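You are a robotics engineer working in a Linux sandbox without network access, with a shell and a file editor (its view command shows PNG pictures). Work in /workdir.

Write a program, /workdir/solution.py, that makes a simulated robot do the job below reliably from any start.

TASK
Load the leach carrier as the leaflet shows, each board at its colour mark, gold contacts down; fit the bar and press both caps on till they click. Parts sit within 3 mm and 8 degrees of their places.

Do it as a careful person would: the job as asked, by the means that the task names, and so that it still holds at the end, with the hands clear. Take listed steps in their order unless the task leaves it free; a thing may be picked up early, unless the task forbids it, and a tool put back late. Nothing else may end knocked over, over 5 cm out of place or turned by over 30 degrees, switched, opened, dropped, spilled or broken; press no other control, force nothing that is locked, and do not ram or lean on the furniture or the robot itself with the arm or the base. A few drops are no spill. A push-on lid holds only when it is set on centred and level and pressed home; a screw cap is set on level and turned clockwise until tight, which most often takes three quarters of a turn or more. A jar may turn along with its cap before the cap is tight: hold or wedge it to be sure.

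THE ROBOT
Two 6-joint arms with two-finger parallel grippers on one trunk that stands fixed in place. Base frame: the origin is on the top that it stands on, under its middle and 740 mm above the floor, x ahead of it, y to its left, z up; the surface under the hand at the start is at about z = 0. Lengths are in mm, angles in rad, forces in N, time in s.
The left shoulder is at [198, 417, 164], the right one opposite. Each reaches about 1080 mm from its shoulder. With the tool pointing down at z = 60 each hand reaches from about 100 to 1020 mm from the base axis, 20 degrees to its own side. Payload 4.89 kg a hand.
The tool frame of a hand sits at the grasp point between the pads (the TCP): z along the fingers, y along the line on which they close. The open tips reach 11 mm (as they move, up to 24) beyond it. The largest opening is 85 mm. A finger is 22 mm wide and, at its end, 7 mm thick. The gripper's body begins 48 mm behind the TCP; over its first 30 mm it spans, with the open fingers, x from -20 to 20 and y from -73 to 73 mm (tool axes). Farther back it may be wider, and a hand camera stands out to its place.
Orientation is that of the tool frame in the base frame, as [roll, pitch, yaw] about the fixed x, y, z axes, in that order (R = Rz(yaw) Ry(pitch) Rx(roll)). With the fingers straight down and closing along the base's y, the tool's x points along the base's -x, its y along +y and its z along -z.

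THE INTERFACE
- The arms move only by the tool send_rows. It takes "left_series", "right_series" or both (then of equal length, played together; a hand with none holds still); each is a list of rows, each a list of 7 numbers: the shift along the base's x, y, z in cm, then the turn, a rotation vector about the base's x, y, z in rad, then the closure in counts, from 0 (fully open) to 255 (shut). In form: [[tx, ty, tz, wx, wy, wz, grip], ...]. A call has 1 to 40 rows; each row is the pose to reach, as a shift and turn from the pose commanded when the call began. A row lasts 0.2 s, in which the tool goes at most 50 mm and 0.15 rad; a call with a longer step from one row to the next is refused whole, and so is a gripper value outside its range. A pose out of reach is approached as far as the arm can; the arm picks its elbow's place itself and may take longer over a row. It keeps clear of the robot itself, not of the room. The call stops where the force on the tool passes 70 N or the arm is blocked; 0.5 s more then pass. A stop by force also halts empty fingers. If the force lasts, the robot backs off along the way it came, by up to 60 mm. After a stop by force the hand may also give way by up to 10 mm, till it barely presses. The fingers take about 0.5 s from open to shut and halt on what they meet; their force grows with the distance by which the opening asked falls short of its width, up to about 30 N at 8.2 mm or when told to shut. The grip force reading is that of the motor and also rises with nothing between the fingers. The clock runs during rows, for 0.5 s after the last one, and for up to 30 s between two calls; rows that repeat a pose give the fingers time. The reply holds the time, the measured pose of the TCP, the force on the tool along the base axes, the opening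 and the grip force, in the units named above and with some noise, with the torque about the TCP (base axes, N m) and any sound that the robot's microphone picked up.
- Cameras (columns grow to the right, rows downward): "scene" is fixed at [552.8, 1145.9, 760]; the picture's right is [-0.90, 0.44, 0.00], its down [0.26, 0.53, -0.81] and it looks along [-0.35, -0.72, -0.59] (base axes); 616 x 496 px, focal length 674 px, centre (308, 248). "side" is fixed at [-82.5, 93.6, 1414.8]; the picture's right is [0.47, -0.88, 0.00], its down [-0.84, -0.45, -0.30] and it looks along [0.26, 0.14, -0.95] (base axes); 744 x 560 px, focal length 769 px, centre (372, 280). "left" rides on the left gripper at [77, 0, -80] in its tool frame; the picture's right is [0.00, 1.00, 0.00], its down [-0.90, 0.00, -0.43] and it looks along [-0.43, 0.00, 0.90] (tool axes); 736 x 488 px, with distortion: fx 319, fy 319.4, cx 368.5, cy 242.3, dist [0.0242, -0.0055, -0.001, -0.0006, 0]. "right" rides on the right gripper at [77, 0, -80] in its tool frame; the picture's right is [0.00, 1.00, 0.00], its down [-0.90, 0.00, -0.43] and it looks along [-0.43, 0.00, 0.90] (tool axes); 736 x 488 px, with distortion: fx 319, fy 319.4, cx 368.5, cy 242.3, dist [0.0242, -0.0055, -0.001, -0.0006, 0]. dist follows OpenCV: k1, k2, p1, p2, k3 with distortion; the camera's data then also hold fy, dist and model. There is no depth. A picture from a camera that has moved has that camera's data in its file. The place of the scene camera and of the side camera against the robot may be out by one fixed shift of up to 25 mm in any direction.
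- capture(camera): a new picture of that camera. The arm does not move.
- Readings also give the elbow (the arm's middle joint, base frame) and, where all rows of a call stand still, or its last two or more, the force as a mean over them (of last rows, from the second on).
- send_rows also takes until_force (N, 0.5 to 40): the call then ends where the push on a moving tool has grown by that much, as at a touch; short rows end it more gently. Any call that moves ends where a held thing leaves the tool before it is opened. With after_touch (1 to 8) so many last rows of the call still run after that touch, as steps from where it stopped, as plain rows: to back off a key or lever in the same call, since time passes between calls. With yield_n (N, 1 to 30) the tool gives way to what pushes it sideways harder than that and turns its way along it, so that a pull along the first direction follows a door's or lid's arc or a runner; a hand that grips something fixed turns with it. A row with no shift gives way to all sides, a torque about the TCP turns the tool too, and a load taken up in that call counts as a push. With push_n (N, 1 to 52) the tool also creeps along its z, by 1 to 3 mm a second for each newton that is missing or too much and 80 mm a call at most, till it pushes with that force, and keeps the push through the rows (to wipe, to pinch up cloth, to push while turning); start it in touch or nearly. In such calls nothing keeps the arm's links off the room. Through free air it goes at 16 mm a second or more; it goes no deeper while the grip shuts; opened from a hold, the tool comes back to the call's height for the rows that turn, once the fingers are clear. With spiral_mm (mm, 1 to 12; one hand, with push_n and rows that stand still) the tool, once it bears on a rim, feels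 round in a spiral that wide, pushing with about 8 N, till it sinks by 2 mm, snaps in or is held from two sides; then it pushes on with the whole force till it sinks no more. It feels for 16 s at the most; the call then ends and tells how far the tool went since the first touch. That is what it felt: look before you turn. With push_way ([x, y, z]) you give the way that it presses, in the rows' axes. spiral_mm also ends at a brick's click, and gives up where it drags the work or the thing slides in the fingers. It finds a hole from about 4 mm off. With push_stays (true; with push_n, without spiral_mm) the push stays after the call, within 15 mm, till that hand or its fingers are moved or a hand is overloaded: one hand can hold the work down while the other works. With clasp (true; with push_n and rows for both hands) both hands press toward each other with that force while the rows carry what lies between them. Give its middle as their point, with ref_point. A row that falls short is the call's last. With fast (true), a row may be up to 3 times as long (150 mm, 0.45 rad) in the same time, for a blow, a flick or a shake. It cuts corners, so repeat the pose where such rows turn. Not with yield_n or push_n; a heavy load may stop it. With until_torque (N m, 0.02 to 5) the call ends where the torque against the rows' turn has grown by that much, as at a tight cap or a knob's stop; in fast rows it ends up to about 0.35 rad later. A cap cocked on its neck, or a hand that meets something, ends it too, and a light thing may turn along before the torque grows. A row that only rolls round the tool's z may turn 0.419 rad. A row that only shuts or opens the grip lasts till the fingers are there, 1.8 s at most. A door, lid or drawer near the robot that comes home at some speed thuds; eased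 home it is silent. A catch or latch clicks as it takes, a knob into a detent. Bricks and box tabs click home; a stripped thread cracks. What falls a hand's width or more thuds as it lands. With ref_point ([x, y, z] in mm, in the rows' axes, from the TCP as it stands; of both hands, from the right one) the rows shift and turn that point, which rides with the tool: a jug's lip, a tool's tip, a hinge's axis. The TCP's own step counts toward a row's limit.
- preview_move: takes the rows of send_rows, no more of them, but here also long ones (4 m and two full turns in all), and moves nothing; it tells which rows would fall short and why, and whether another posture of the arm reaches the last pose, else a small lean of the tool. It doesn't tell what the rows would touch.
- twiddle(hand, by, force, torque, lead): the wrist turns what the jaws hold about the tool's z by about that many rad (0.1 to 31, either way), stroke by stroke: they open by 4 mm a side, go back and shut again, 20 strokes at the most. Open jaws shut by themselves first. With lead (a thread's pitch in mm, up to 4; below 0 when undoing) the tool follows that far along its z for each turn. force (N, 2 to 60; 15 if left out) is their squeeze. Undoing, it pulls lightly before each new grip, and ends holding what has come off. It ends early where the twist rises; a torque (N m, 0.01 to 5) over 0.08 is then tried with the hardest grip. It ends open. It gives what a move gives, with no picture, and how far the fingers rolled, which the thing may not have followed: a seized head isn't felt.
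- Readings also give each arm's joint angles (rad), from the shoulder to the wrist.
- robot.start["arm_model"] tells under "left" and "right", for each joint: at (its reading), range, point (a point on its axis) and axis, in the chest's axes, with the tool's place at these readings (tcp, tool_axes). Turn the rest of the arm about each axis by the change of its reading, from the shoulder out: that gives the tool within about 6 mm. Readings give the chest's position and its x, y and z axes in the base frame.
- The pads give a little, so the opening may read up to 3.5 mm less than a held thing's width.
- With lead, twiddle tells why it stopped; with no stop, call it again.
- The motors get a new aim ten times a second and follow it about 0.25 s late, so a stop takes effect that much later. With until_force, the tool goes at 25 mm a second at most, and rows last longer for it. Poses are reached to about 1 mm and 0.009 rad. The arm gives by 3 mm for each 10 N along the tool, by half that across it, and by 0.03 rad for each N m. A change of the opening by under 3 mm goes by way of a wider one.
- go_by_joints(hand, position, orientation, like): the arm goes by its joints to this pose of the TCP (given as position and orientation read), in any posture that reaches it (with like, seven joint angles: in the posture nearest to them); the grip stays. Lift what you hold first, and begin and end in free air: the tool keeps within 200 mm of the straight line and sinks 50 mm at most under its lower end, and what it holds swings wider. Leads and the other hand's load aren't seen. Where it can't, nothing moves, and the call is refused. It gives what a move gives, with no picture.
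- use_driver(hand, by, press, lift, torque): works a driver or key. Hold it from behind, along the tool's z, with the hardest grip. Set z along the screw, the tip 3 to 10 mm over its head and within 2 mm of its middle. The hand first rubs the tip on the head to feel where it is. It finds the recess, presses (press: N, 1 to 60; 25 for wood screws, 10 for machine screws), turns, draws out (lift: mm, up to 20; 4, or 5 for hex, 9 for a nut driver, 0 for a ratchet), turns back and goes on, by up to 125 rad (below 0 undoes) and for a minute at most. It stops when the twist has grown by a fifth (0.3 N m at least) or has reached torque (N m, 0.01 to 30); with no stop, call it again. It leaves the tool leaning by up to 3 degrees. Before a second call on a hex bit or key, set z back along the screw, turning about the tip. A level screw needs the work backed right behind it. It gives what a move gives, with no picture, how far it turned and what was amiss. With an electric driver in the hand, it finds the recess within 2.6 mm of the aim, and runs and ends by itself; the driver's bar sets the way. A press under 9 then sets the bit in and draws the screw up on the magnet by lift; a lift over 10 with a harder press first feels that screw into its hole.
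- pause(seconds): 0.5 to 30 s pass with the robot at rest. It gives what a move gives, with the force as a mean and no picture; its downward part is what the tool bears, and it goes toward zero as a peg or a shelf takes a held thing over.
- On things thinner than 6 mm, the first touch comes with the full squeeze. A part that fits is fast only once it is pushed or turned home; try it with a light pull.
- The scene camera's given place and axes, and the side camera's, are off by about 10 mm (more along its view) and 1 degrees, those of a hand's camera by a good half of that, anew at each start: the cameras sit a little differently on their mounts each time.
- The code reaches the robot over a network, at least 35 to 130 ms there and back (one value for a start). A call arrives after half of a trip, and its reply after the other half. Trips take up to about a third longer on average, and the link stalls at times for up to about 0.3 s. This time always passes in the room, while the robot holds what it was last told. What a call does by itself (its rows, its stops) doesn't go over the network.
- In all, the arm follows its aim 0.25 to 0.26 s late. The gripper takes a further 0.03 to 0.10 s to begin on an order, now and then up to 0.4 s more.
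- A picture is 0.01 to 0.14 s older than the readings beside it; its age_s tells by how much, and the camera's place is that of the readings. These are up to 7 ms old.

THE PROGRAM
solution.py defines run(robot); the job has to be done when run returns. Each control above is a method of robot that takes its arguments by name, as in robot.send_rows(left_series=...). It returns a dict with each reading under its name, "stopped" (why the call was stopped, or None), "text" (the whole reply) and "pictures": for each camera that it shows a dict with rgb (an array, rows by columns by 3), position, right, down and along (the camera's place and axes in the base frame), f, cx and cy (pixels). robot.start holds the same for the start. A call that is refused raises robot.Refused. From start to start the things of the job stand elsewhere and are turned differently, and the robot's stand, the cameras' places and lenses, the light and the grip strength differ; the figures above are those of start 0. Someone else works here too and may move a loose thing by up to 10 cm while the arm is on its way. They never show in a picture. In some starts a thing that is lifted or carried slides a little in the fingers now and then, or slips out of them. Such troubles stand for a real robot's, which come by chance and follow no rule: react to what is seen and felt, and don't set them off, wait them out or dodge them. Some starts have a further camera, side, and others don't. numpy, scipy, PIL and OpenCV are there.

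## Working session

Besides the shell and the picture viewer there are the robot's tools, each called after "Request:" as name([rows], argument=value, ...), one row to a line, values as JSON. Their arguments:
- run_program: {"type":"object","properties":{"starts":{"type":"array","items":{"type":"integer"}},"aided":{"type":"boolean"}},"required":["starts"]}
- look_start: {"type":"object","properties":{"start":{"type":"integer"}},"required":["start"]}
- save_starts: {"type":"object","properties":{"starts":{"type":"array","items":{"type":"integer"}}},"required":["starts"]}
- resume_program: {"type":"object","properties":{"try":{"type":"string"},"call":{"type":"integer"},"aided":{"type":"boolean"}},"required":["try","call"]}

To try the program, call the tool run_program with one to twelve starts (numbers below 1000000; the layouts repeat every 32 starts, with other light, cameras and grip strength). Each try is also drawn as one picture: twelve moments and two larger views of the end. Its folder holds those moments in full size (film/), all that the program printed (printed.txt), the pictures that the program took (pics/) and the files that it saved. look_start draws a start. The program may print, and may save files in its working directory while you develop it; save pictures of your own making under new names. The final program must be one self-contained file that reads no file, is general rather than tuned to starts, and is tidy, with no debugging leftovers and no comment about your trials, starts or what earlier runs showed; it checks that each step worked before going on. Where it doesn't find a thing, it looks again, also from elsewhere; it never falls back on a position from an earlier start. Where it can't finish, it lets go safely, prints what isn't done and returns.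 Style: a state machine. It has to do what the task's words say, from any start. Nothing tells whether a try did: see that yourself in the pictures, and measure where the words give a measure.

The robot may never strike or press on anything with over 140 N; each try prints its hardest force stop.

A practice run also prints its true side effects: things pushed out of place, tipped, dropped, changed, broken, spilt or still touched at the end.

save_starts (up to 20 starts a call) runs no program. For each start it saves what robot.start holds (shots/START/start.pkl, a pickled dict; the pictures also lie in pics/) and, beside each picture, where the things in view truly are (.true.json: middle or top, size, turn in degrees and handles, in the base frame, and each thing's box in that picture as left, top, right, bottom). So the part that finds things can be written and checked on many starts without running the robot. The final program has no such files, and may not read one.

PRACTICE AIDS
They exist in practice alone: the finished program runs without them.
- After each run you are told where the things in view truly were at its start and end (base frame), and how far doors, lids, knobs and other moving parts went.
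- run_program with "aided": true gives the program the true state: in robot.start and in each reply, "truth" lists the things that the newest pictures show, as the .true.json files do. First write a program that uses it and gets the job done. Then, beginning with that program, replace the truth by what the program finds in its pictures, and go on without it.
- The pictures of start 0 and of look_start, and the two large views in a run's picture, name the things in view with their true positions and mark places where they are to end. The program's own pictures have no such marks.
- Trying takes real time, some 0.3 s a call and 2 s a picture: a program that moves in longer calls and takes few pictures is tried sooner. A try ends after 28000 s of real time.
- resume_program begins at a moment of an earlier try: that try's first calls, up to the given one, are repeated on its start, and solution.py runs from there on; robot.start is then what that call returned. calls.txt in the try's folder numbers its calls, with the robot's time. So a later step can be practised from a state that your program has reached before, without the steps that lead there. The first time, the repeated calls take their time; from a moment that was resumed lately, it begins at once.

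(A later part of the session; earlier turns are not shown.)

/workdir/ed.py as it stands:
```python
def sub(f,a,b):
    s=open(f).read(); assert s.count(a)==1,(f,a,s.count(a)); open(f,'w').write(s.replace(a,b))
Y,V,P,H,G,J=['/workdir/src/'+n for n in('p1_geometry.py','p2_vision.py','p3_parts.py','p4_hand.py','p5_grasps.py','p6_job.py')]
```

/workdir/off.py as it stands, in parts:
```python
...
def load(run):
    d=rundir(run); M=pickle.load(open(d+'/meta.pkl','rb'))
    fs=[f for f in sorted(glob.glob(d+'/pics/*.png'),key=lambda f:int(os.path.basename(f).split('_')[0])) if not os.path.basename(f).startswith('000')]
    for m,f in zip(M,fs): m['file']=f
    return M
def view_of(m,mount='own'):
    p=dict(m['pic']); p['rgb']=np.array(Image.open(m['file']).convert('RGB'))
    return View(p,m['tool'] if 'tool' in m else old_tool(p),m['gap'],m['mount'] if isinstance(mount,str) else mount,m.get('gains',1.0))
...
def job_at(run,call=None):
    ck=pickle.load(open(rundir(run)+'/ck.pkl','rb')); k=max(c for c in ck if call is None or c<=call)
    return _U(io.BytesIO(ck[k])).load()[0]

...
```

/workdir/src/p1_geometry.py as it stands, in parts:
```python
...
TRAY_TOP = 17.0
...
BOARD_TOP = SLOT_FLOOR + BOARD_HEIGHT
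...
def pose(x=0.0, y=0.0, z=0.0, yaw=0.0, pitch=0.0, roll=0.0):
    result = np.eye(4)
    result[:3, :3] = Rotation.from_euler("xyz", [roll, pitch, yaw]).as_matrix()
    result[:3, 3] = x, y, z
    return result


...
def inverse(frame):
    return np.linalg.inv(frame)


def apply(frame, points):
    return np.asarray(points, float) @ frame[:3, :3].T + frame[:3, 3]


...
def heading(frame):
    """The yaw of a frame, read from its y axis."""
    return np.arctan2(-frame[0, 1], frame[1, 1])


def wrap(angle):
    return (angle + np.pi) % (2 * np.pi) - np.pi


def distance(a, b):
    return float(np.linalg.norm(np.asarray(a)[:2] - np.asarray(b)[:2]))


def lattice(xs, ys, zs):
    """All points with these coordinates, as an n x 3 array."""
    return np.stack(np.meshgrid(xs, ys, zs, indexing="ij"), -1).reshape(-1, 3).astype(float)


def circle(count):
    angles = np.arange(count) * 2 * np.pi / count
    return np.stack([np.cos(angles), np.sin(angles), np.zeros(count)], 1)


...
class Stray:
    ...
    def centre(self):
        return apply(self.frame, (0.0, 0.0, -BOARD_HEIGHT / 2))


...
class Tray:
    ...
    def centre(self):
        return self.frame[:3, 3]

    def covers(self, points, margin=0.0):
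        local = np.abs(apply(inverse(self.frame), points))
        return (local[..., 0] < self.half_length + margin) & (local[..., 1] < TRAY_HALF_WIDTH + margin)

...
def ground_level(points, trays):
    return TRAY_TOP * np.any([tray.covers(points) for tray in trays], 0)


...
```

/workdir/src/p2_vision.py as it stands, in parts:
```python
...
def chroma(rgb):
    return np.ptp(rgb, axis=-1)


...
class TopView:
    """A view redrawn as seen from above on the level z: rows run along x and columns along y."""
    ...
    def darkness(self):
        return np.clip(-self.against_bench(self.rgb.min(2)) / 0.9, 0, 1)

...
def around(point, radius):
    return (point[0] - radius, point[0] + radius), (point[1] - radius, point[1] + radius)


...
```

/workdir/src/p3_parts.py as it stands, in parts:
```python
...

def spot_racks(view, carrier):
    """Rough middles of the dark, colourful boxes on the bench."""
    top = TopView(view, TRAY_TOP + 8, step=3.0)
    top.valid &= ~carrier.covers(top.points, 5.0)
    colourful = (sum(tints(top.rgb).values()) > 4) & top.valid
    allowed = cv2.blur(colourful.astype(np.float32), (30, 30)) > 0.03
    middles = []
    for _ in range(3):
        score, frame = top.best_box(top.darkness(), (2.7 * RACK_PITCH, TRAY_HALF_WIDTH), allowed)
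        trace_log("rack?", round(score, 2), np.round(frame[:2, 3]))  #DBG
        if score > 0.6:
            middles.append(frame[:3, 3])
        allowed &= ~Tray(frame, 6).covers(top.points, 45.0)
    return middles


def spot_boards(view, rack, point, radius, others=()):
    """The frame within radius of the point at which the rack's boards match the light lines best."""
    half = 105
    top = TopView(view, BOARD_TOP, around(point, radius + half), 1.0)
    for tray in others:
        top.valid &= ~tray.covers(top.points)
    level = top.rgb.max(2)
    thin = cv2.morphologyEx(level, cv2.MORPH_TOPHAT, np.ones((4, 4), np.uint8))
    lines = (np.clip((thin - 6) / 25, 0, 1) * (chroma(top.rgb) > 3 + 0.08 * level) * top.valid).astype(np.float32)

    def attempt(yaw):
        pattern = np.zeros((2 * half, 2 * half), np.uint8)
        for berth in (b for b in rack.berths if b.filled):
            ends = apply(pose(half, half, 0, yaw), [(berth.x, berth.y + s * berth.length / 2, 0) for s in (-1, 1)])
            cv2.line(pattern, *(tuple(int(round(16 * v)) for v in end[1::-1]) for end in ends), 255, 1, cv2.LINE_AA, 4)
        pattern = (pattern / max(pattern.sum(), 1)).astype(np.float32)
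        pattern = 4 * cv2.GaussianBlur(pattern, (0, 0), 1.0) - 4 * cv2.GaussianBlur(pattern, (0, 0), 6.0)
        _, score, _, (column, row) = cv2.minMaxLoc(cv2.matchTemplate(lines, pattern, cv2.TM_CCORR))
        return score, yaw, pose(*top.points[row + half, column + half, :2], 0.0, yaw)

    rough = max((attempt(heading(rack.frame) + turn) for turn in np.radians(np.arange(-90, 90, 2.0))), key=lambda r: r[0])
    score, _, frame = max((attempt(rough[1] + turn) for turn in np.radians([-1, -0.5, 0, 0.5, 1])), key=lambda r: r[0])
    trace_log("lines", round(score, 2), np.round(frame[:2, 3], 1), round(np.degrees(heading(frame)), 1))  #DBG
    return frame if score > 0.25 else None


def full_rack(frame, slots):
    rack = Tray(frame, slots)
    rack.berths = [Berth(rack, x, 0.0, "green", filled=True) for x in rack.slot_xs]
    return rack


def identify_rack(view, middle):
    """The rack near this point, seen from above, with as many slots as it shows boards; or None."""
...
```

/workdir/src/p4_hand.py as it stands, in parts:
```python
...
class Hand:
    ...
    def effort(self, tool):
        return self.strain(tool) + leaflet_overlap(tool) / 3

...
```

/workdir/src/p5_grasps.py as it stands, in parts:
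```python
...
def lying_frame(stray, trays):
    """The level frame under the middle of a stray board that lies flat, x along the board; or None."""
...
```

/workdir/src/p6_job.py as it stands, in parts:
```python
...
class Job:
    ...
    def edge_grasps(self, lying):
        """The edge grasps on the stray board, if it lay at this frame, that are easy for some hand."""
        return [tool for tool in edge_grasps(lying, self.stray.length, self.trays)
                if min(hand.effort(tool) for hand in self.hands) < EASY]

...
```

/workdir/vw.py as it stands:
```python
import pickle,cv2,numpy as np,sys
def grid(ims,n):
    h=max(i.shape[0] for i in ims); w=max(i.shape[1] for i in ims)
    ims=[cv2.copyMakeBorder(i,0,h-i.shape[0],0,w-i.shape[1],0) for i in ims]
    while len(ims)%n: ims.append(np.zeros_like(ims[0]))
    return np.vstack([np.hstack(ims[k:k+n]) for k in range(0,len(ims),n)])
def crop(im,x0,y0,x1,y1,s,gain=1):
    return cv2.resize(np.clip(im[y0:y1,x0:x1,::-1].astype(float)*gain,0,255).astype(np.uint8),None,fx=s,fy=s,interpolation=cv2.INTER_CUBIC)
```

View /workdir/v/a.png

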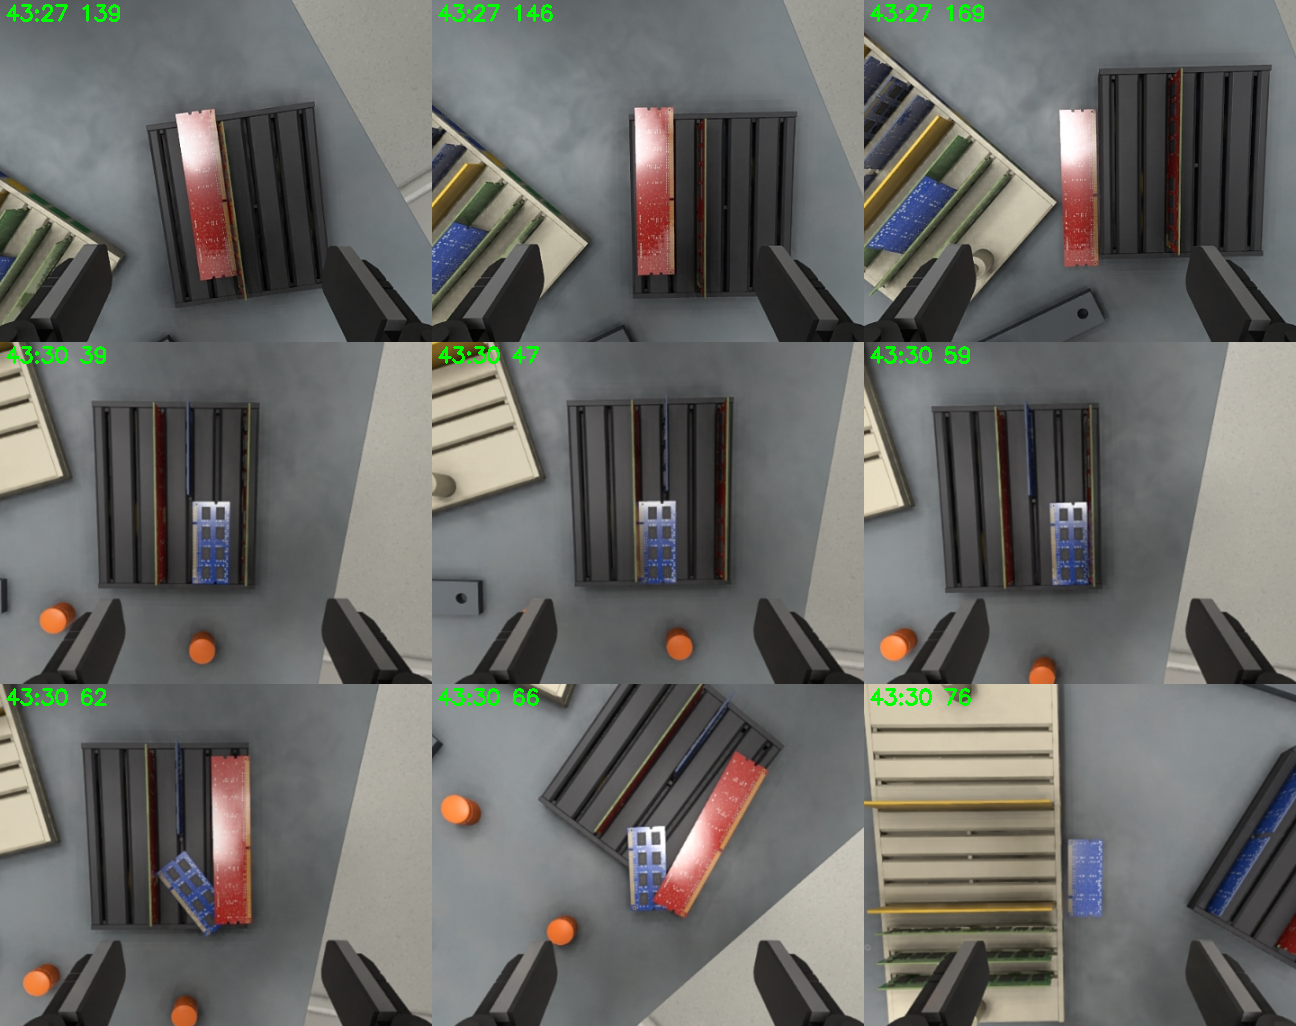

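```bash
cd /workdir && export OMP_NUM_THREADS=1 OPENBLAS_NUM_THREADS=1 && cat > t30.py <<'EOF'
exec(open('off.py').read())
for run,call in (('43:27',899),('43:27',1018),('43:30',244),('43:30',263),('43:30',282),('43:30',435)):
    j=job_at(run,call); s=j.stray; ly=lying_frame(s,j.trays)
    print(run,call,s.centre.round(),[(t.centre.round(),round(np.degrees(heading(t.frame))),t.slots) for t in j.trays])
    r=min(j.racks,key=lambda r:distance(r.centre,s.centre)); print('  local',apply(inverse(r.frame),s.centre).round(),[(b.x,b.y) for b in r.berths if b.filled])
    for way in circle(4):
        for reach in (0,15,25,35,45):
            F=ly@pose(*reach*way); T=edge_grasps(F,s.length,j.trays)
            if T and (reach or way[0]==1): print('  ',way.round(),reach,ground_level(apply(F,4*way),j.trays),[round(min(h.effort(t) for h in j.hands),1) for t in T])
EOF
python3 t30.py; grep -n "lines\|HEIGHT" runs/043_start27/log.txt | awk '$2>1590' | head; awk '$1>=1649 && $1<=1665' runs/043_start27/log.txt | cut -c1-170
```

```text
43:27 899 [352. 339.  20.] [(array([263., 148.,   0.]), -157, 11), (array([ 288., -161.,    0.]), -59, 5), (array([383., 376.,   0.]), 65, 6)]
  local [-47.  12.  20.] [(-11.0, 0.0)]
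   [1. 0. 0.] 15 17.0 [3.5]
   [1. 0. 0.] 25 17.0 [4.1]
   [1. 0. 0.] 35 17.0 [3.5, 4.7]
   [1. 0. 0.] 45 17.0 [4.1, 5.3]
   [0. 1. 0.] 15 0.0 [0.4, 0.0, 1.7, 0.0, 3.0, 0.0]
   [0. 1. 0.] 25 0.0 [0.5, 0.0, 1.8, 0.0, 3.2, 0.0]
   [0. 1. 0.] 35 0.0 [0.6, 0.0, 1.9, 0.0, 3.3, 0.0]
   [0. 1. 0.] 45 0.0 [0.7, 0.0, 2.0, 0.0, 3.4, 0.0]
   [-1.  0.  0.] 35 17.0 [0.0]
   [-1.  0.  0.] 45 17.0 [0.1]
   [-0. -1.  0.] 25 17.0 [0.1, 0.0, 0.7, 0.0, 1.8, 0.0]
   [-0. -1.  0.] 35 17.0 [0.1, 0.0, 0.3, 0.0, 1.5, 0.0]
   [-0. -1.  0.] 45 17.0 [0.1, 0.1, 0.1, 0.0, 2.1, 0.0]
43:27 1018 [366. 292.   3.] [(array([263., 148.,   0.]), -157, 11), (array([ 288., -161.,    0.]), -59, 5), (array([225., 226.,   0.]), 113, 6)]
  local [   6. -155.    3.] [(-11.0, 0.0)]
   [1. 0. 0.] 0 0.0 [0.2, 0.0, 1.2, 0.0]
   [1. 0. 0.] 15 0.0 [0.2, 0.8, 0.0]
   [1. 0. 0.] 25 0.0 [0.2, 1.5]
   [1. 0. 0.] 35 0.0 [0.8]
   [1. 0. 0.] 45 0.0 [1.5, 0.0]
   [0. 1. 0.] 15 0.0 [0.2, 0.0]
   [-1.  0.  0.] 15 0.0 [0.2, 0.0, 0.2, 0.0]
   [-1.  0.  0.] 25 0.0 [0.0, 0.0, 0.2, 1.3]
   [-1.  0.  0.] 35 0.0 [0.0, 0.0, 0.2, 4.3]
   [-1.  0.  0.] 45 0.0 [0.0, 1.1, 7.4]
   [-0. -1.  0.] 15 0.0 [0.2, 0.0, 0.2, 0.0, 1.1, 0.0]
   [-0. -1.  0.] 25 0.0 [0.2, 0.0, 0.2, 0.0, 0.9, 0.0]
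   [-0. -1.  0.] 35 0.0 [0.2, 0.0, 0.2, 0.0, 0.7, 0.0]
   [-0. -1.  0.] 45 0.0 [0.2, 0.0, 0.2, 0.0, 0.5, 0.0]
43:30 244 [356. 436.  19.] [(array([218., 181.,   0.]), 24, 11), (array([317., -69.,   0.]), 84, 5), (array([320., 398.,   0.]), -83, 6)]
  local [-33.  40.  19.] [(-55.0, 0.0), (-11.0, -35.9), (11.0, 0.0)]
   [0. 1. 0.] 35 17.0 [0.6, 0.0]
   [0. 1. 0.] 45 17.0 [0.4, 0.0]
   [-1.  0.  0.] 25 17.0 [0.0]
   [-1.  0.  0.] 35 0.0 [0.0]
   [-1.  0.  0.] 45 0.0 [0.0]
   [-0. -1.  0.] 15 17.0 [1.5, 0.0]
   [-0. -1.  0.] 25 17.0 [1.5, 0.0]
   [-0. -1.  0.] 35 0.0 [1.5, 0.0]
43:30 263 [360. 420.  19.] [(array([218., 181.,   0.]), 24, 11), (array([317., -69.,   0.]), 84, 5), (array([321., 398.,   0.]), -84, 6)]
  local [-17.  41.  19.] [(-55.0, 0.0), (-11.0, -35.9), (11.0, 0.0)]
   [0. 1. 0.] 15 17.0 [0.8, 0.0]
   [0. 1. 0.] 25 17.0 [0.5, 0.0]
   [0. 1. 0.] 35 17.0 [0.3, 0.0]
   [0. 1. 0.] 45 17.0 [0.2, 0.0]
   [-1.  0.  0.] 25 17.0 [0.0]
   [-1.  0.  0.] 35 0.0 [0.0]
   [-1.  0.  0.] 45 0.0 [0.0]
   [-0. -1.  0.] 25 17.0 [1.3, 0.0]
   [-0. -1.  0.] 35 17.0 [1.3, 0.0]
   [-0. -1.  0.] 45 0.0 [1.3, 0.0]
43:30 282 [361. 413.  20.] [(array([218., 181.,   0.]), 24, 11), (array([317., -69.,   0.]), 84, 5), (array([322., 398.,   0.]), -84, 6)]
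  local [-10.  41.  20.] [(-55.0, 0.0), (-11.0, -35.9), (11.0, 0.0)]
   [0. 1. 0.] 15 17.0 [0.6, 0.0]
   [0. 1. 0.] 25 17.0 [0.3, 0.0]
   [0. 1. 0.] 35 17.0 [0.2, 0.0]
   [-1.  0.  0.] 25 17.0 [0.0]
   [-1.  0.  0.] 35 0.0 [0.0]
   [-1.  0.  0.] 45 0.0 [0.0]
   [-0. -1.  0.] 35 17.0 [1.3, 0.0]
   [-0. -1.  0.] 45 17.0 [1.3, 0.0]
43:30 435 [269. 100.   2.] [(array([218., 181.,   0.]), 24, 11), (array([317., -69.,   0.]), 84, 5), (array([301., 400.,   0.]), -79, 6)]
  local [163.  67.   2.] [(-44.0, -35.9), (-44.0, 35.9), (-22.0, 0.0), (44.0, -35.9), (44.0, 35.9)]
   [0. 1. 0.] 25 0.0 [0.2, 0.0]
   [0. 1. 0.] 35 0.0 [0.2, 0.0]
   [0. 1. 0.] 45 0.0 [0.2, 0.0]
 1649.8 #1017  mv l 6 [358.9, 273.6, 149.7] F [-0.3, 0.4, 0.0] [-0.02, 0.0, -0.04] gap 85.3 0.1   
 1649.8 #1018 PIC 171 left ['views', 'views_around']
 1649.8 stray [365.9 292.1   2.6] [-86.6  -0.1 -24.7] 1.95 2.57
 1649.8    T blue l [328.0, 171.0, 28.0] -67.0 41 [16.0, 40.0]
 1649.8    T blue l [250.0, 180.0, 23.0] -67.0 180 [8.0, 38.0]
 1649.8    T red de [366.0, 293.0, 1.0] -24.0 90 [0.0, 2.0]
 1649.8 == LIFT_STRAY after call 1018
 1655.8 #1020  mv l 18 [150.1, 177.8, 640.4] F [-1.2, -1.1, 0.3] [-0.01, 0.01, -0.03] gap 85.3 0.1   
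 1660.9 #1023  mv r 22 [313.8, 225.2, 148.7] F [-0.1, -0.8, 0.5] [-0.02, 0.0, 0.0] gap 40.4 0.1   
 1662.9 #1024  mv r 7 [310.1, 316.2, 83.8] F [-0.9, -0.3, 0.2] [-0.04, 0.01, -0.01] gap 40.4 0.0   
```

```bash
cd /workdir && grep -A7 " DRAG " runs/043_start30/log.txt | grep "DRAG\|push_n\|until" | cut -c1-150 | head -24
```

```text
  334.4 DRAG [  4. -25.   0.]
  339.6 #210  mv l 24 [355.5, 430.1, 42.8] F [0.5, 0.4, 1.0] [-0.01, -0.02, 0.02] gap 0.3 34.1 {'until_force': 3.0} stopped in row 22 (left hand): the
  342.6 #211  mv l 12 [359.2, 405.6, 43.0] F [0.6, 1.7, 4.3] [0.01, -0.01, -0.03] gap 0.3 34.1 {'push_n': 4.0}  
  366.2 DRAG [-4. 25.  0.]
  371.2 #229  mv l 24 [359.0, 415.5, 43.2] F [-0.1, -0.6, 0.5] [-0.01, 0.0, 0.02] gap 0.1 34.4 {'until_force': 3.0} stopped in row 22 (left hand): the
  374.3 #230  mv l 12 [355.0, 440.7, 43.0] F [-1.0, -0.8, 6.9] [-0.06, 0.0, 0.01] gap 0.1 34.2 {'push_n': 4.0}  
  397.9 DRAG [  6. -24.   0.]
  403.0 #248  mv l 24 [369.4, 432.5, 43.1] F [-0.6, -0.6, 1.2] [0.01, -0.01, 0.0] gap 0.1 33.6 {'until_force': 3.0} stopped in row 22 (left hand): the
  406.0 #249  mv l 12 [375.3, 407.8, 43.1] F [-0.5, 1.6, 3.2] [0.03, 0.0, 0.02] gap 0.1 34.1 {'push_n': 4.0}  
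  429.2 DRAG [  2. -15.   0.]
  434.4 #267  mv l 25 [373.0, 420.9, 43.0] F [0.5, -0.2, -0.1] [-0.04, -0.01, 0.02] gap 0.1 33.5 {'until_force': 3.0} stopped in row 22 (left hand): t
  436.8 #268  mv l 9 [374.9, 406.5, 42.9] F [-0.7, 3.4, 3.9] [0.03, 0.02, -0.01] gap 0.1 33.6 {'push_n': 4.0}  
  461.1 DRAG [-40.  -5.   0.]
  466.4 #286  mv l 25 [346.4, 411.4, 42.9] F [-0.1, -0.1, 0.9] [-0.04, 0.0, 0.02] gap 0.0 34.0 {'until_force': 3.0} stopped in row 23 (left hand): the
  470.4 #287  mv l 17 [308.3, 406.5, 43.0] F [4.4, 0.4, 2.7] [0.01, -0.04, 0.03] gap 0.0 34.1 {'push_n': 4.0}  
  493.8 DRAG [-3. 25.  0.]
  499.1 #305  mv l 25 [332.7, 411.4, 43.2] F [-0.1, 0.2, 1.2] [0.0, 0.03, 0.02] gap 0.0 33.9 {'until_force': 3.0} stopped in row 23 (left hand): the f
  502.1 #306  mv l 12 [329.1, 435.6, 43.1] F [-0.2, -1.8, 3.7] [-0.04, 0.0, 0.01] gap 0.0 34.3 {'push_n': 4.0}  
  525.5 DRAG [-3. 25.  0.]
  530.5 #324  mv l 24 [331.9, 425.3, 43.1] F [0.3, 0.0, 0.7] [0.0, -0.03, 0.0] gap 0.1 33.8 {'until_force': 3.0} stopped in row 22 (left hand): the fo
  533.6 #325  mv l 12 [329.0, 448.6, 43.0] F [-0.4, -5.7, 3.9] [-0.03, -0.02, -0.01] gap 0.1 34.1 {'push_n': 4.0}  
  585.0 DRAG [27. 29. -0.]
  590.1 #360  mv l 25 [329.7, 422.8, 43.1] F [0.6, -0.2, 1.3] [-0.02, -0.03, 0.01] gap 0.0 33.8 {'until_force': 3.0} stopped in row 23 (left hand): th
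  594.1 #361  mv l 17 [357.1, 452.3, 43.0] F [-0.5, -0.9, 4.2] [-0.01, 0.04, 0.01] gap 0.0 34.0 {'push_n': 4.0}  
```

```bash
cd /workdir && export OMP_NUM_THREADS=1 OPENBLAS_NUM_THREADS=1 MALLOC_TRIM_THRESHOLD_=1000000000 MALLOC_MMAP_THRESHOLD_=1000000000 && nproc && python3 - <<'EOF'
from ed import *
s=open(P).read()
a=s.index('def spot_boards'); b=s.index('def full_rack',a)
open('/tmp/old_spot.py','w').write(s[a:b].replace('spot_boards','old_spot'))
s=s[:a]+'''def spot_rack(view, rack, point, radius, others=()):
    """The frame within radius of the point at which a rack's boards match the light lines in the view
    best, and its body a dark box; or None."""
    half = 115
    top, body = (TopView(view, z, around(point, radius + half), 1.0) for z in (BOARD_TOP, TRAY_TOP))
    for tray, layer in itertools.product(others, (top, body)):
        layer.valid &= ~tray.covers(layer.points)
    level = top.rgb.max(2)
    thin = cv2.morphologyEx(level, cv2.MORPH_TOPHAT, np.ones((4, 4), np.uint8))
    lines = (np.clip((thin - 6) / 25, 0, 1) * (chroma(top.rgb) > 3 + 0.08 * level) * top.valid).astype(np.float32)
    dark = (np.clip(2 * body.darkness(), 0, 1) * body.valid).astype(np.float32)
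    places = lattice(np.arange(-half, half), np.arange(-half, half), [0.0]).reshape(2 * half, 2 * half, 3)

    def attempt(yaw):
        turned = Tray(pose(yaw=yaw), rack.slots)
        inside = turned.covers(places)
        rim = turned.covers(places, 10.0) & ~inside
        scores = cv2.matchTemplate(dark, (inside / inside.sum() - rim / rim.sum()).astype(np.float32), cv2.TM_CCORR)
        pattern = np.zeros((2 * half, 2 * half), np.uint8)
        for berth in (b for b in rack.berths if b.filled):
            ends = apply(pose(half, half, 0, yaw), [(berth.x, berth.y + s * berth.length / 2, 0) for s in (-1, 1)])
            cv2.line(pattern, *(tuple(int(round(16 * v)) for v in end[1::-1]) for end in ends), 255, 1, cv2.LINE_AA, 4)
        pattern = (pattern / max(pattern.sum(), 1)).astype(np.float32)
        pattern = 4 * cv2.GaussianBlur(pattern, (0, 0), 1.0) - 4 * cv2.GaussianBlur(pattern, (0, 0), 6.0)
        _, score, _, (column, row) = cv2.minMaxLoc(scores + cv2.matchTemplate(lines, pattern, cv2.TM_CCORR))
        return score, yaw, pose(*top.points[row + half, column + half, :2], 0.0, yaw), scores[row, column]

    rough = max((attempt(heading(rack.frame) + turn) for turn in np.radians(np.arange(-90, 90, 2.0))), key=lambda r: r[0])
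    score, _, frame, b = max((attempt(rough[1] + turn) for turn in np.radians([-1, -0.5, 0, 0.5, 1])), key=lambda r: r[0])
    trace_log("lines", round(score, 2), round(b, 2), np.round(frame[:2, 3], 1), round(np.degrees(heading(frame)), 1))  #DBG
    return frame if score > 0.25 else None


'''+s[b:]
s=s.replace('spot_boards','spot_rack')
open(P,'w').write(s)
sub(J,'spot_boards','spot_rack')
EOF
cat > t31.py <<'EOF'
exec(open('off.py').read()); exec(open('/tmp/old_spot.py').read())
from multiprocessing import Pool
LOG=[]
def trace_log(*a): LOG.append(a)
def one(a):
    run,m=a
    j=job_at(run,m['call']); v=view_of(m)
    look=v.eye+v.frame[:3,2]*(v.eye[2]/-v.frame[2,2])
    t=min(j.trays,key=lambda t:distance(t.centre,look))
    if t.is_carrier: return None
    others=[o for o in j.trays if o is not t]; LOG.clear(); t0=time.time()
    f=spot_rack(v,t,t.centre,120,others); dt=time.time()-t0
    g=old_spot(v,t,t.centre,120,others)
    d=lambda f:None if f is None else (np.round((inverse(t.frame)@f)[:2,3]).astype(int),round(np.degrees(heading(inverse(t.frame)@f)),1))
    return '%s %d n%d new %s %s %s old %s %s %.1fs'%(run,m['k'],sum(b.filled for b in t.berths),LOG[0][1],LOG[0][2],d(f),LOG[1][1],d(g),dt)
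A=[]
for d in sorted(glob.glob('runs/0*')):
    if int(d[5:8])<36 or not os.path.exists(d+'/meta.pkl'): continue
    run=d[5:8]+':'+d.split('start')[1]
    A+=[(run,m) for m in load(run) if m['by'][2]=='relocate' and 'file' in m]
with Pool(4) as p:
    for r in p.map(one,A):
        if r: print(r)
EOF
python3 t31.py
```

```text
1
036:27 33 n3 new 1.96 0.53 (array([0, 0]), -0.0) old 1.42 (array([0, 0]), -0.0) 2.3s
042:100 49 n2 new 2.69 0.62 (array([0, 1]), -0.0) old 2.07 (array([0, 0]), -0.0) 1.7s
042:109 44 n3 new 2.67 0.64 (array([0, 2]), -0.0) old 2.04 (array([0, 0]), -0.0) 2.2s
042:51 62 n2 new 2.6 0.61 (array([0, 0]), -0.0) old 1.99 (array([0, 0]), -0.0) 1.5s
042:58 60 n1 new 2.81 0.58 (array([0, 0]), 0.0) old 2.23 (array([0, 0]), 0.0) 2.0s
042:98 62 n1 new 2.86 0.59 (array([0, 4]), 0.0) old 2.27 (array([0, 0]), 0.0) 2.1s
043:12 55 n3 new 2.74 0.68 (array([0, 0]), -0.0) old 2.06 (array([0, 0]), -0.0) 1.9s
043:12 59 n3 new 2.77 0.65 (array([ 0, -1]), 0.0) old 2.12 (array([0, 0]), 0.0) 1.5s
043:12 63 n3 new 2.73 0.67 (array([0, 0]), 0.0) old 2.06 (array([0, 0]), 0.0) 2.3s
043:12 67 n3 new 2.59 0.62 (array([ 0, -1]), 0.0) old 1.98 (array([0, 0]), 0.0) 1.6s
043:12 79 n2 new 2.29 0.69 (array([ 0, -1]), 0.0) old 1.6 (array([0, 0]), 0.0) 1.0s
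043:12 83 n2 new 2.26 0.69 (array([0, 4]), 0.5) old 1.59 (array([0, 0]), -0.0) 1.2s
043:21 42 n3 new 1.75 0.38 (array([ 0, -1]), -0.0) old 1.37 (array([0, 0]), -0.0) 2.0s
043:21 46 n3 new 1.95 0.36 (array([0, 0]), -0.0) old 1.59 (array([0, 0]), -0.0) 1.7s
043:21 50 n3 new 1.87 0.39 (array([0, 0]), 0.5) old 1.5 (array([0, 0]), -0.0) 1.9s
043:21 62 n2 new 2.48 0.7 (array([ 0, -1]), -0.0) old 1.79 (array([0, 0]), -0.0) 1.9s
043:21 66 n2 new 2.5 0.69 (array([ 0, -1]), -0.0) old 1.81 (array([0, 0]), -0.0) 2.3s
043:21 70 n2 new 2.42 0.7 (array([ 0, -1]), -0.0) old 1.72 (array([0, 0]), -0.0) 1.5s
043:21 74 n2 new 2.39 0.69 (array([0, 0]), -0.0) old 1.7 (array([0, 0]), -0.0) 2.4s
043:21 78 n2 new 2.43 0.68 (array([ 0, -1]), -0.0) old 1.75 (array([0, 0]), -0.0) 2.4s
043:21 82 n2 new 2.68 0.67 (array([0, 0]), -0.0) old 2.01 (array([0, 0]), -0.0) 2.4s
043:21 137 n1 new 2.57 0.56 (array([0, 0]), -0.0) old 2.01 (array([0, 0]), -0.0) 2.1s
043:21 141 n1 new 2.62 0.58 (array([0, 0]), -0.0) old 2.04 (array([0, 0]), -0.0) 2.1s
043:27 130 n1 new 2.62 0.58 (array([0, 0]), 0.0) old 2.04 (array([0, 0]), 0.0) 1.0s
043:27 145 n1 new 2.64 0.45 (array([0, 0]), -0.0) old 2.19 (array([-147,   39]), 48.0) 2.0s
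043:27 149 n1 new 2.71 0.52 (array([  69, -137]), -48.0) old 2.21 (array([0, 0]), 0.0) 1.9s
043:27 153 n1 new 1.94 0.3 (array([  51, -150]), -47.5) old 1.69 (array([0, 0]), 0.0) 2.4s
043:30 34 n3 new 1.67 0.49 (array([0, 1]), -0.0) old 1.19 (array([0, 0]), -0.0) 1.7s
043:30 38 n3 new 1.61 0.49 (array([0, 5]), -0.0) old 1.14 (array([0, 0]), -0.0) 2.0s
043:30 42 n3 new 1.61 0.5 (array([0, 5]), 0.5) old 1.13 (array([0, 0]), 0.0) 2.6s
043:30 46 n3 new 1.61 0.51 (array([0, 1]), 0.0) old 1.11 (array([0, 0]), 0.0) 1.7s
043:30 50 n3 new 1.6 0.42 (array([0, 0]), -0.0) old 1.18 (array([0, 0]), -0.0) 1.0s
043:30 54 n3 new 1.5 0.47 (array([0, 0]), -0.0) old 1.03 (array([0, 0]), -0.0) 1.6s
043:30 58 n3 new 1.77 0.51 (array([0, 5]), 0.0) old 1.27 (array([0, 0]), 0.0) 1.6s
043:30 65 n3 new 1.68 0.45 (array([0, 0]), 0.0) old 1.23 (array([0, 0]), 0.0) 1.0s
043:7 34 n3 new 1.97 0.39 (array([0, 0]), -0.0) old 1.58 (array([0, 0]), -0.0) 1.0s
043:7 38 n3 new 1.94 0.35 (array([0, 0]), -0.0) old 1.59 (array([0, 0]), -0.0) 1.4s
```

```bash
cd /workdir && export OMP_NUM_THREADS=1 OPENBLAS_NUM_THREADS=1 MALLOC_TRIM_THRESHOLD_=1000000000 MALLOC_MMAP_THRESHOLD_=1000000000 && python3 - <<'EOF'
from ed import *
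sub(P,'''        inside = turned.covers(places)
        rim = turned.covers(places, 10.0) & ~inside
        scores = cv2.matchTemplate(dark, (inside / inside.sum() - rim / rim.sum()).astype(np.float32), cv2.TM_CCORR)
''','''        inside = turned.covers(places)
        rim = turned.covers(places, 10.0) & ~inside
        box = 2 * (inside / inside.sum() - rim / rim.sum()).astype(np.float32)
''')
sub(P,'''        _, score, _, (column, row) = cv2.minMaxLoc(scores + cv2.matchTemplate(lines, pattern, cv2.TM_CCORR))
        return score, yaw, pose(*top.points[row + half, column + half, :2], 0.0, yaw), scores[row, column]
''','''        scores = cv2.matchTemplate(lines, pattern, cv2.TM_CCORR) + cv2.matchTemplate(dark, box, cv2.TM_CCORR)
        _, score, _, (column, row) = cv2.minMaxLoc(scores)
        return score, yaw, pose(*top.points[row + half, column + half, :2], 0.0, yaw)
''')
sub(P,'score, _, frame, b = max','score, _, frame = max')
sub(P,'round(score, 2), round(b, 2), np.round(frame','round(score, 2), np.round(frame')
sub(P,'''    return frame if score > 0.25 else None


def full_rack''','''    return frame if score > 0.5 else None


def full_rack''')
EOF
cat > t32.py <<'EOF'
exec(open('off.py').read()); exec(open('/tmp/old_spot.py').read())
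LOG=[]
def trace_log(*a): LOG.append(a)
new=spot_rack
for d in sorted(glob.glob('runs/04[23]*')+glob.glob('runs/036*')):
    run=d[5:8]+':'+d.split('start')[1]; M=load(run)
    try: j=job_at(run,next(m['call'] for m in M if m['by'][1]=='pick_board'))
    except Exception as e: print(run,'skip'); continue
    out=[]; seen=set()
    for m in M:
        if m['by'][2]=='<genexpr>' and m['by'][3]=='add_rack':
            v=view_of(m); look=v.eye+v.frame[:3,2]*(v.eye[2]/-v.frame[2,2])
            t=min(j.racks,key=lambda t:distance(t.centre,look)); LOG.clear()
            r=identify_rack(v,look); s=LOG[0][1]
            out.append((s,None) if r is None else (s,r.slots-t.slots,np.round((inverse(t.frame)@r.frame)[:2,3],1),round(np.degrees(wrap(2*heading(inverse(t.frame)@r.frame))/2),1)))
            E=Tray(t.frame@pose(20,-30,0,0.2),t.slots); LOG.clear(); f=spot_rack(v,E,E.centre,120,[o for o in j.trays if o is not t])
            out.append(('E',LOG[0][1],None if f is None else np.round((inverse(t.frame)@f)[:2,3]).astype(int),None if f is None else round(np.degrees(heading(inverse(t.frame)@f)))))
    print(run,*out)
EOF
python3 t32.py | sed 's/array//g'
```

```text
036:13 (3.14, 0, ([-0.6,  2.2]), 0.0) ('E', 1.4, ([1, 2]), 0) (2.76, 0, ([-0.2, -1.6]), 0.0) ('E', 1.19, ([ 0, -2]), 0)
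036:14 (3.22, 0, ([ 0.2, -0. ]), 0.0) ('E', 1.33, ([0, 1]), -1) (2.7, 0, ([-0.1,  4. ]), 0.0) ('E', 1.17, ([  0, -15]), 1)
036:15 (3.31, 0, ([ 0.3, -3.1]), 0.0) ('E', 1.41, ([ 1, -3]), -1) (2.71, 0, ([-0.2, -4.1]), 0.0) ('E', 1.25, ([ 1, -3]), 0)
036:24 (3.11, 0, ([0.2, 0.1]), 0.0) ('E', 1.33, ([0, 0]), 0) (2.77, 0, ([-0. ,  1.3]), 0.0) ('E', 1.21, ([-4, -2]), 85)
036:25 (3.38, 0, ([-0. , -1.6]), 0.0) ('E', 1.47, ([ 0, -3]), 0) (2.61, 0, ([0.1, 0.3]), 0.0) ('E', 1.04, ([  2, -17]), 82)
036:26 (3.1, 0, ([ 0.1, -2.6]), 0.0) ('E', 1.35, ([1, 2]), 0) (2.78, 0, ([-0.3,  6.7]), 0.0) ('E', 1.19, ([ 2, -7]), -4)
036:27 (3.15, 0, ([-0. ,  2.2]), 0.0) ('E', 1.26, ([1, 3]), 0) (2.76, 0, ([ 0.1, -1.4]), 0.5) ('E', 1.25, ([ 0, -2]), 0)
036:28 (3.35, 0, ([-0.1, -2.2]), 0.0) ('E', 1.47, ([ 0, -1]), 0) (2.91, 0, ([ 0.2, -2. ]), 0.0) ('E', 1.35, ([ 1, -3]), 0)
036:29 (3.22, 0, ([0. , 0.6]), 0.0) ('E', 1.34, ([0, 0]), 0) (2.85, 0, ([0.1, 0.9]), 0.0) ('E', 1.33, ([0, 1]), 0)
036:30 (3.28, 0, ([0.2, 2.6]), 0.0) ('E', 1.45, ([-1,  1]), 0) (2.89, 0, ([ 0.1, -0.7]), 0.0) ('E', 1.24, ([0, 0]), -1)
036:31 (3.24, 0, ([-0. ,  2.6]), 0.0) ('E', 1.34, ([0, 1]), 1) (2.73, 0, ([-0.2, -4.5]), 0.0) ('E', 1.18, ([ 0, -1]), -1)
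036:55 (3.22, 0, ([-0.1, -2.4]), 0.0) ('E', 1.32, ([ 2, -3]), 2) (2.73, 0, ([-0.1, -0.2]), 0.0) ('E', 1.26, ([ 7, 13]), 92)
042:100 (3.31, 0, ([-0.1,  1.5]), 0.0) ('E', 1.44, ([0, 2]), 0) (2.86, 0, ([-0.1, -1.5]), 0.0) ('E', 1.26, ([ 0, -1]), 0)
042:101 (3.36, 0, ([ 0.1, -0.4]), 0.0) ('E', 1.45, ([-1, -1]), 0) (2.88, 0, ([-0.3, -0.7]), 0.0) ('E', 1.22, ([ 0, -2]), 0)
042:109 (3.44, 0, ([-0.1,  1.1]), 0.0) ('E', 1.49, ([1, 0]), 0) (3.01, 0, ([ 0.1, -1.8]), 0.0) ('E', 1.23, ([ 1, -3]), 0)
042:51 (3.26, 0, ([-0.1, -0.8]), 0.0) ('E', 1.28, ([ 2, -1]), 2) (2.7, 0, ([-0.,  5.]), 0.0) ('E', 1.28, ([-2,  5]), 0)
042:58 (3.26, 0, ([-0. ,  0.2]), 0.0) ('E', 1.37, ([0, 4]), 0) (2.82, 0, ([ 0.2, -4.9]), 0.0) ('E', 1.18, ([  1, -13]), -3)
042:63 (3.23, 0, ([ 0.1, -0.9]), 0.0) ('E', 1.37, ([1, 0]), 1) (2.8, 0, ([-0.2, -6. ]), 0.0) ('E', 1.24, ([ 0, -4]), 0)
042:67 (3.32, 0, ([ 0.8, -2.7]), 0.0) ('E', 1.42, ([ 1, -1]), 0) (2.71, 0, ([0.2, 0.3]), 0.0) ('E', 1.25, ([-1,  0]), -1)
042:73 (3.24, 0, ([-0.2,  1.2]), 0.0) ('E', 1.4, ([1, 1]), -1) (2.76, 0, ([0.3, 2.4]), 0.0) ('E', 1.21, ([ 4, 10]), 90)
042:74 (3.32, 0, ([-0.4, -3.6]), 0.0) ('E', 1.48, ([ 0, -4]), 0) (2.8, 0, ([ 0.2, -2.8]), 0.0) ('E', 1.34, ([ 0, -4]), 0)
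042:96 (3.37, 0, ([-0.3,  2.7]), 0.0) ('E', 1.4, ([1, 4]), 0) (2.98, 0, ([ 0.3, -1.6]), 0.0) ('E', 1.49, ([ 1, -3]), -2)
042:97 (3.37, 0, ([ 0.1, -2.5]), 0.0) ('E', 1.42, ([ 0, -2]), 0) (2.83, 0, ([-0.3,  3.9]), 0.0) ('E', 1.29, ([0, 2]), 0)
042:98 (3.28, 0, ([0.1, 1.8]), 0.0) ('E', 1.4, ([0, 3]), 0) (2.85, 0, ([-0.2,  2.7]), 0.0) ('E', 1.32, ([0, 2]), 0)
043:12 (3.34, 0, ([-0.1, -0.2]), 0.0) ('E', 1.36, ([1, 1]), 1) (2.89, 0, ([ 0.1, -1.2]), 0.0) ('E', 1.37, ([ 5, -2]), 0)
043:2 (3.13, 0, ([-0.1,  2.8]), 0.0) ('E', 1.45, ([0, 3]), -1) (2.85, 0, ([0.3, 1. ]), 0.0) ('E', 1.28, ([-1,  3]), -2)
043:21 (3.19, 0, ([-0.1,  1.7]), 0.0) ('E', 1.28, ([1, 2]), 0) (2.78, 0, ([0.3, 0.5]), 0.5) ('E', 1.22, ([ 0, -5]), 0)
043:27 (3.09, 0, ([-0.2,  2.1]), 0.0) ('E', 1.26, ([1, 3]), 0) (2.76, 0, ([-0.1, -1. ]), 0.0) ('E', 1.24, ([ 0, -2]), 0)
043:30 (3.28, 0, ([-0.2,  0. ]), 0.0) ('E', 1.46, ([-1,  1]), 0) (2.84, 0, ([-0.1,  1.9]), 0.0) ('E', 1.25, ([ 0, -1]), -1)
043:7 (3.15, 0, ([0.1, 0.8]), 0.0) ('E', 1.31, ([1, 2]), -1) (2.74, 0, ([-0.2,  6.6]), 0.0) ('E', 1.22, ([-9,  1]), 85)
```

```bash
cd /workdir && export OMP_NUM_THREADS=1 OPENBLAS_NUM_THREADS=1 MALLOC_TRIM_THRESHOLD_=1000000000 MALLOC_MMAP_THRESHOLD_=1000000000 && cat > t33.py <<'EOF'
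exec(open('off.py').read()); exec(open('/tmp/old_spot.py').read())
def trace_log(*a): pass
new=spot_rack; E={'new':[],'old':[]}
T=json.load(open('truths.json')); print(type(T),list(T)[:3] if isinstance(T,dict) else T[0])
for d in sorted(glob.glob('runs/04[23]*')+glob.glob('runs/036*')):
    run=d[5:8]+':'+d.split('start')[1]; M=load(run)
    for m in M:
        if m['by'][2]=='<genexpr>' and m['by'][3]=='add_rack' and m['truth']:
            v=view_of(m); look=v.eye+v.frame[:3,2]*(v.eye[2]/-v.frame[2,2])
            q=min([q for q in m['truth'] if 'rack' in q['name']],key=lambda q:distance(q['centre'],look))
            for k,f in (('new',new),('old',old_spot)):
                spot_rack=f; r=identify_rack(v,look); E[k].append(apply(inverse(r.frame),q['centre'])[:2])
for k in E: print(k,np.round(np.array(E[k]).T,1))
EOF
python3 t33.py
```

```text
<class 'dict'> ['0', '1', '2']Traceback (most recent call last):
  File "/workdir/t33.py", line 10, in <module>
    q=min([q for q in m['truth'] if 'rack' in q['name']],key=lambda q:distance(q['centre'],look))
ValueError: min() iterable argument is empty
```

```bash
cd /workdir && python3 -c "
import json
T=json.load(open('truths.json')); x=T['0']
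print(type(x)); print([ (q['name']) for q in x][:30] if isinstance(x,list) else list(x)[:20])"
```

```text
<class 'list'>
['leach carrier', 'green desktop board', 'green desktop board', 'green desktop board', 'yellow divider', 'blue laptop board', 'blue laptop board', 'blue laptop board', 'blue laptop board', 'blue laptop board', 'blue laptop board', 'yellow divider', 'red desktop board', 'red desktop board', 'red desktop board', 'grey clamp bar']
```

```bash
cd /workdir && export OMP_NUM_THREADS=1 OPENBLAS_NUM_THREADS=1 MALLOC_TRIM_THRESHOLD_=1000000000 MALLOC_MMAP_THRESHOLD_=1000000000 && cat > t33.py <<'EOF'
exec(open('off.py').read()); exec(open('/tmp/old_spot.py').read())
def trace_log(*a): pass
new=spot_rack; E={'new':[],'old':[]}
T=json.load(open('truths.json'))
for d in sorted(glob.glob('runs/04[23]*')):
    st=d.split('start')[1]; run=d[5:8]+':'+st; M=load(run)
    if str(int(st)%32) not in T: continue
    for m in M:
        if m['by'][2]=='<genexpr>' and m['by'][3]=='add_rack':
            v=view_of(m); look=v.eye+v.frame[:3,2]*(v.eye[2]/-v.frame[2,2])
            for k,f in (('new',new),('old',old_spot)):
                spot_rack=f; r=identify_rack(v,look)
                c=np.mean([q['centre'] for q in T[str(int(st)%32)] if ('board' in q['name'] or 'divider' in q['name']) and r.covers(np.array(q['centre']))],0)
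                E[k].append(apply(inverse(r.frame),c)[1])
for k in E: print(k,np.round(np.array(E[k]),0),np.std(E[k]))
EOF
python3 t33.py
```

```text
new [-0.  0. -1. -1. -0. -1. -1. -3.  5.  6. -1.  2.  0. -0.  0. -0. -0. -1.  1.  1. -1. -3. -2. -0. -1. -1. -1.  1.  0.  1.  1. -2. -1. -1.  1. -1.] 1.7488182561759582
old [-0.  0. -2. -3.  1. -3. -3.  3.  5.  6. -4.  2.  3.  1.  0. -0.  1. -5.  1.  1. -2. -2.  2. -0. -4. -2.  3.  4.  0.  1.  4. -2.  1.  5.  1. -1.] 2.7246871687298886
```

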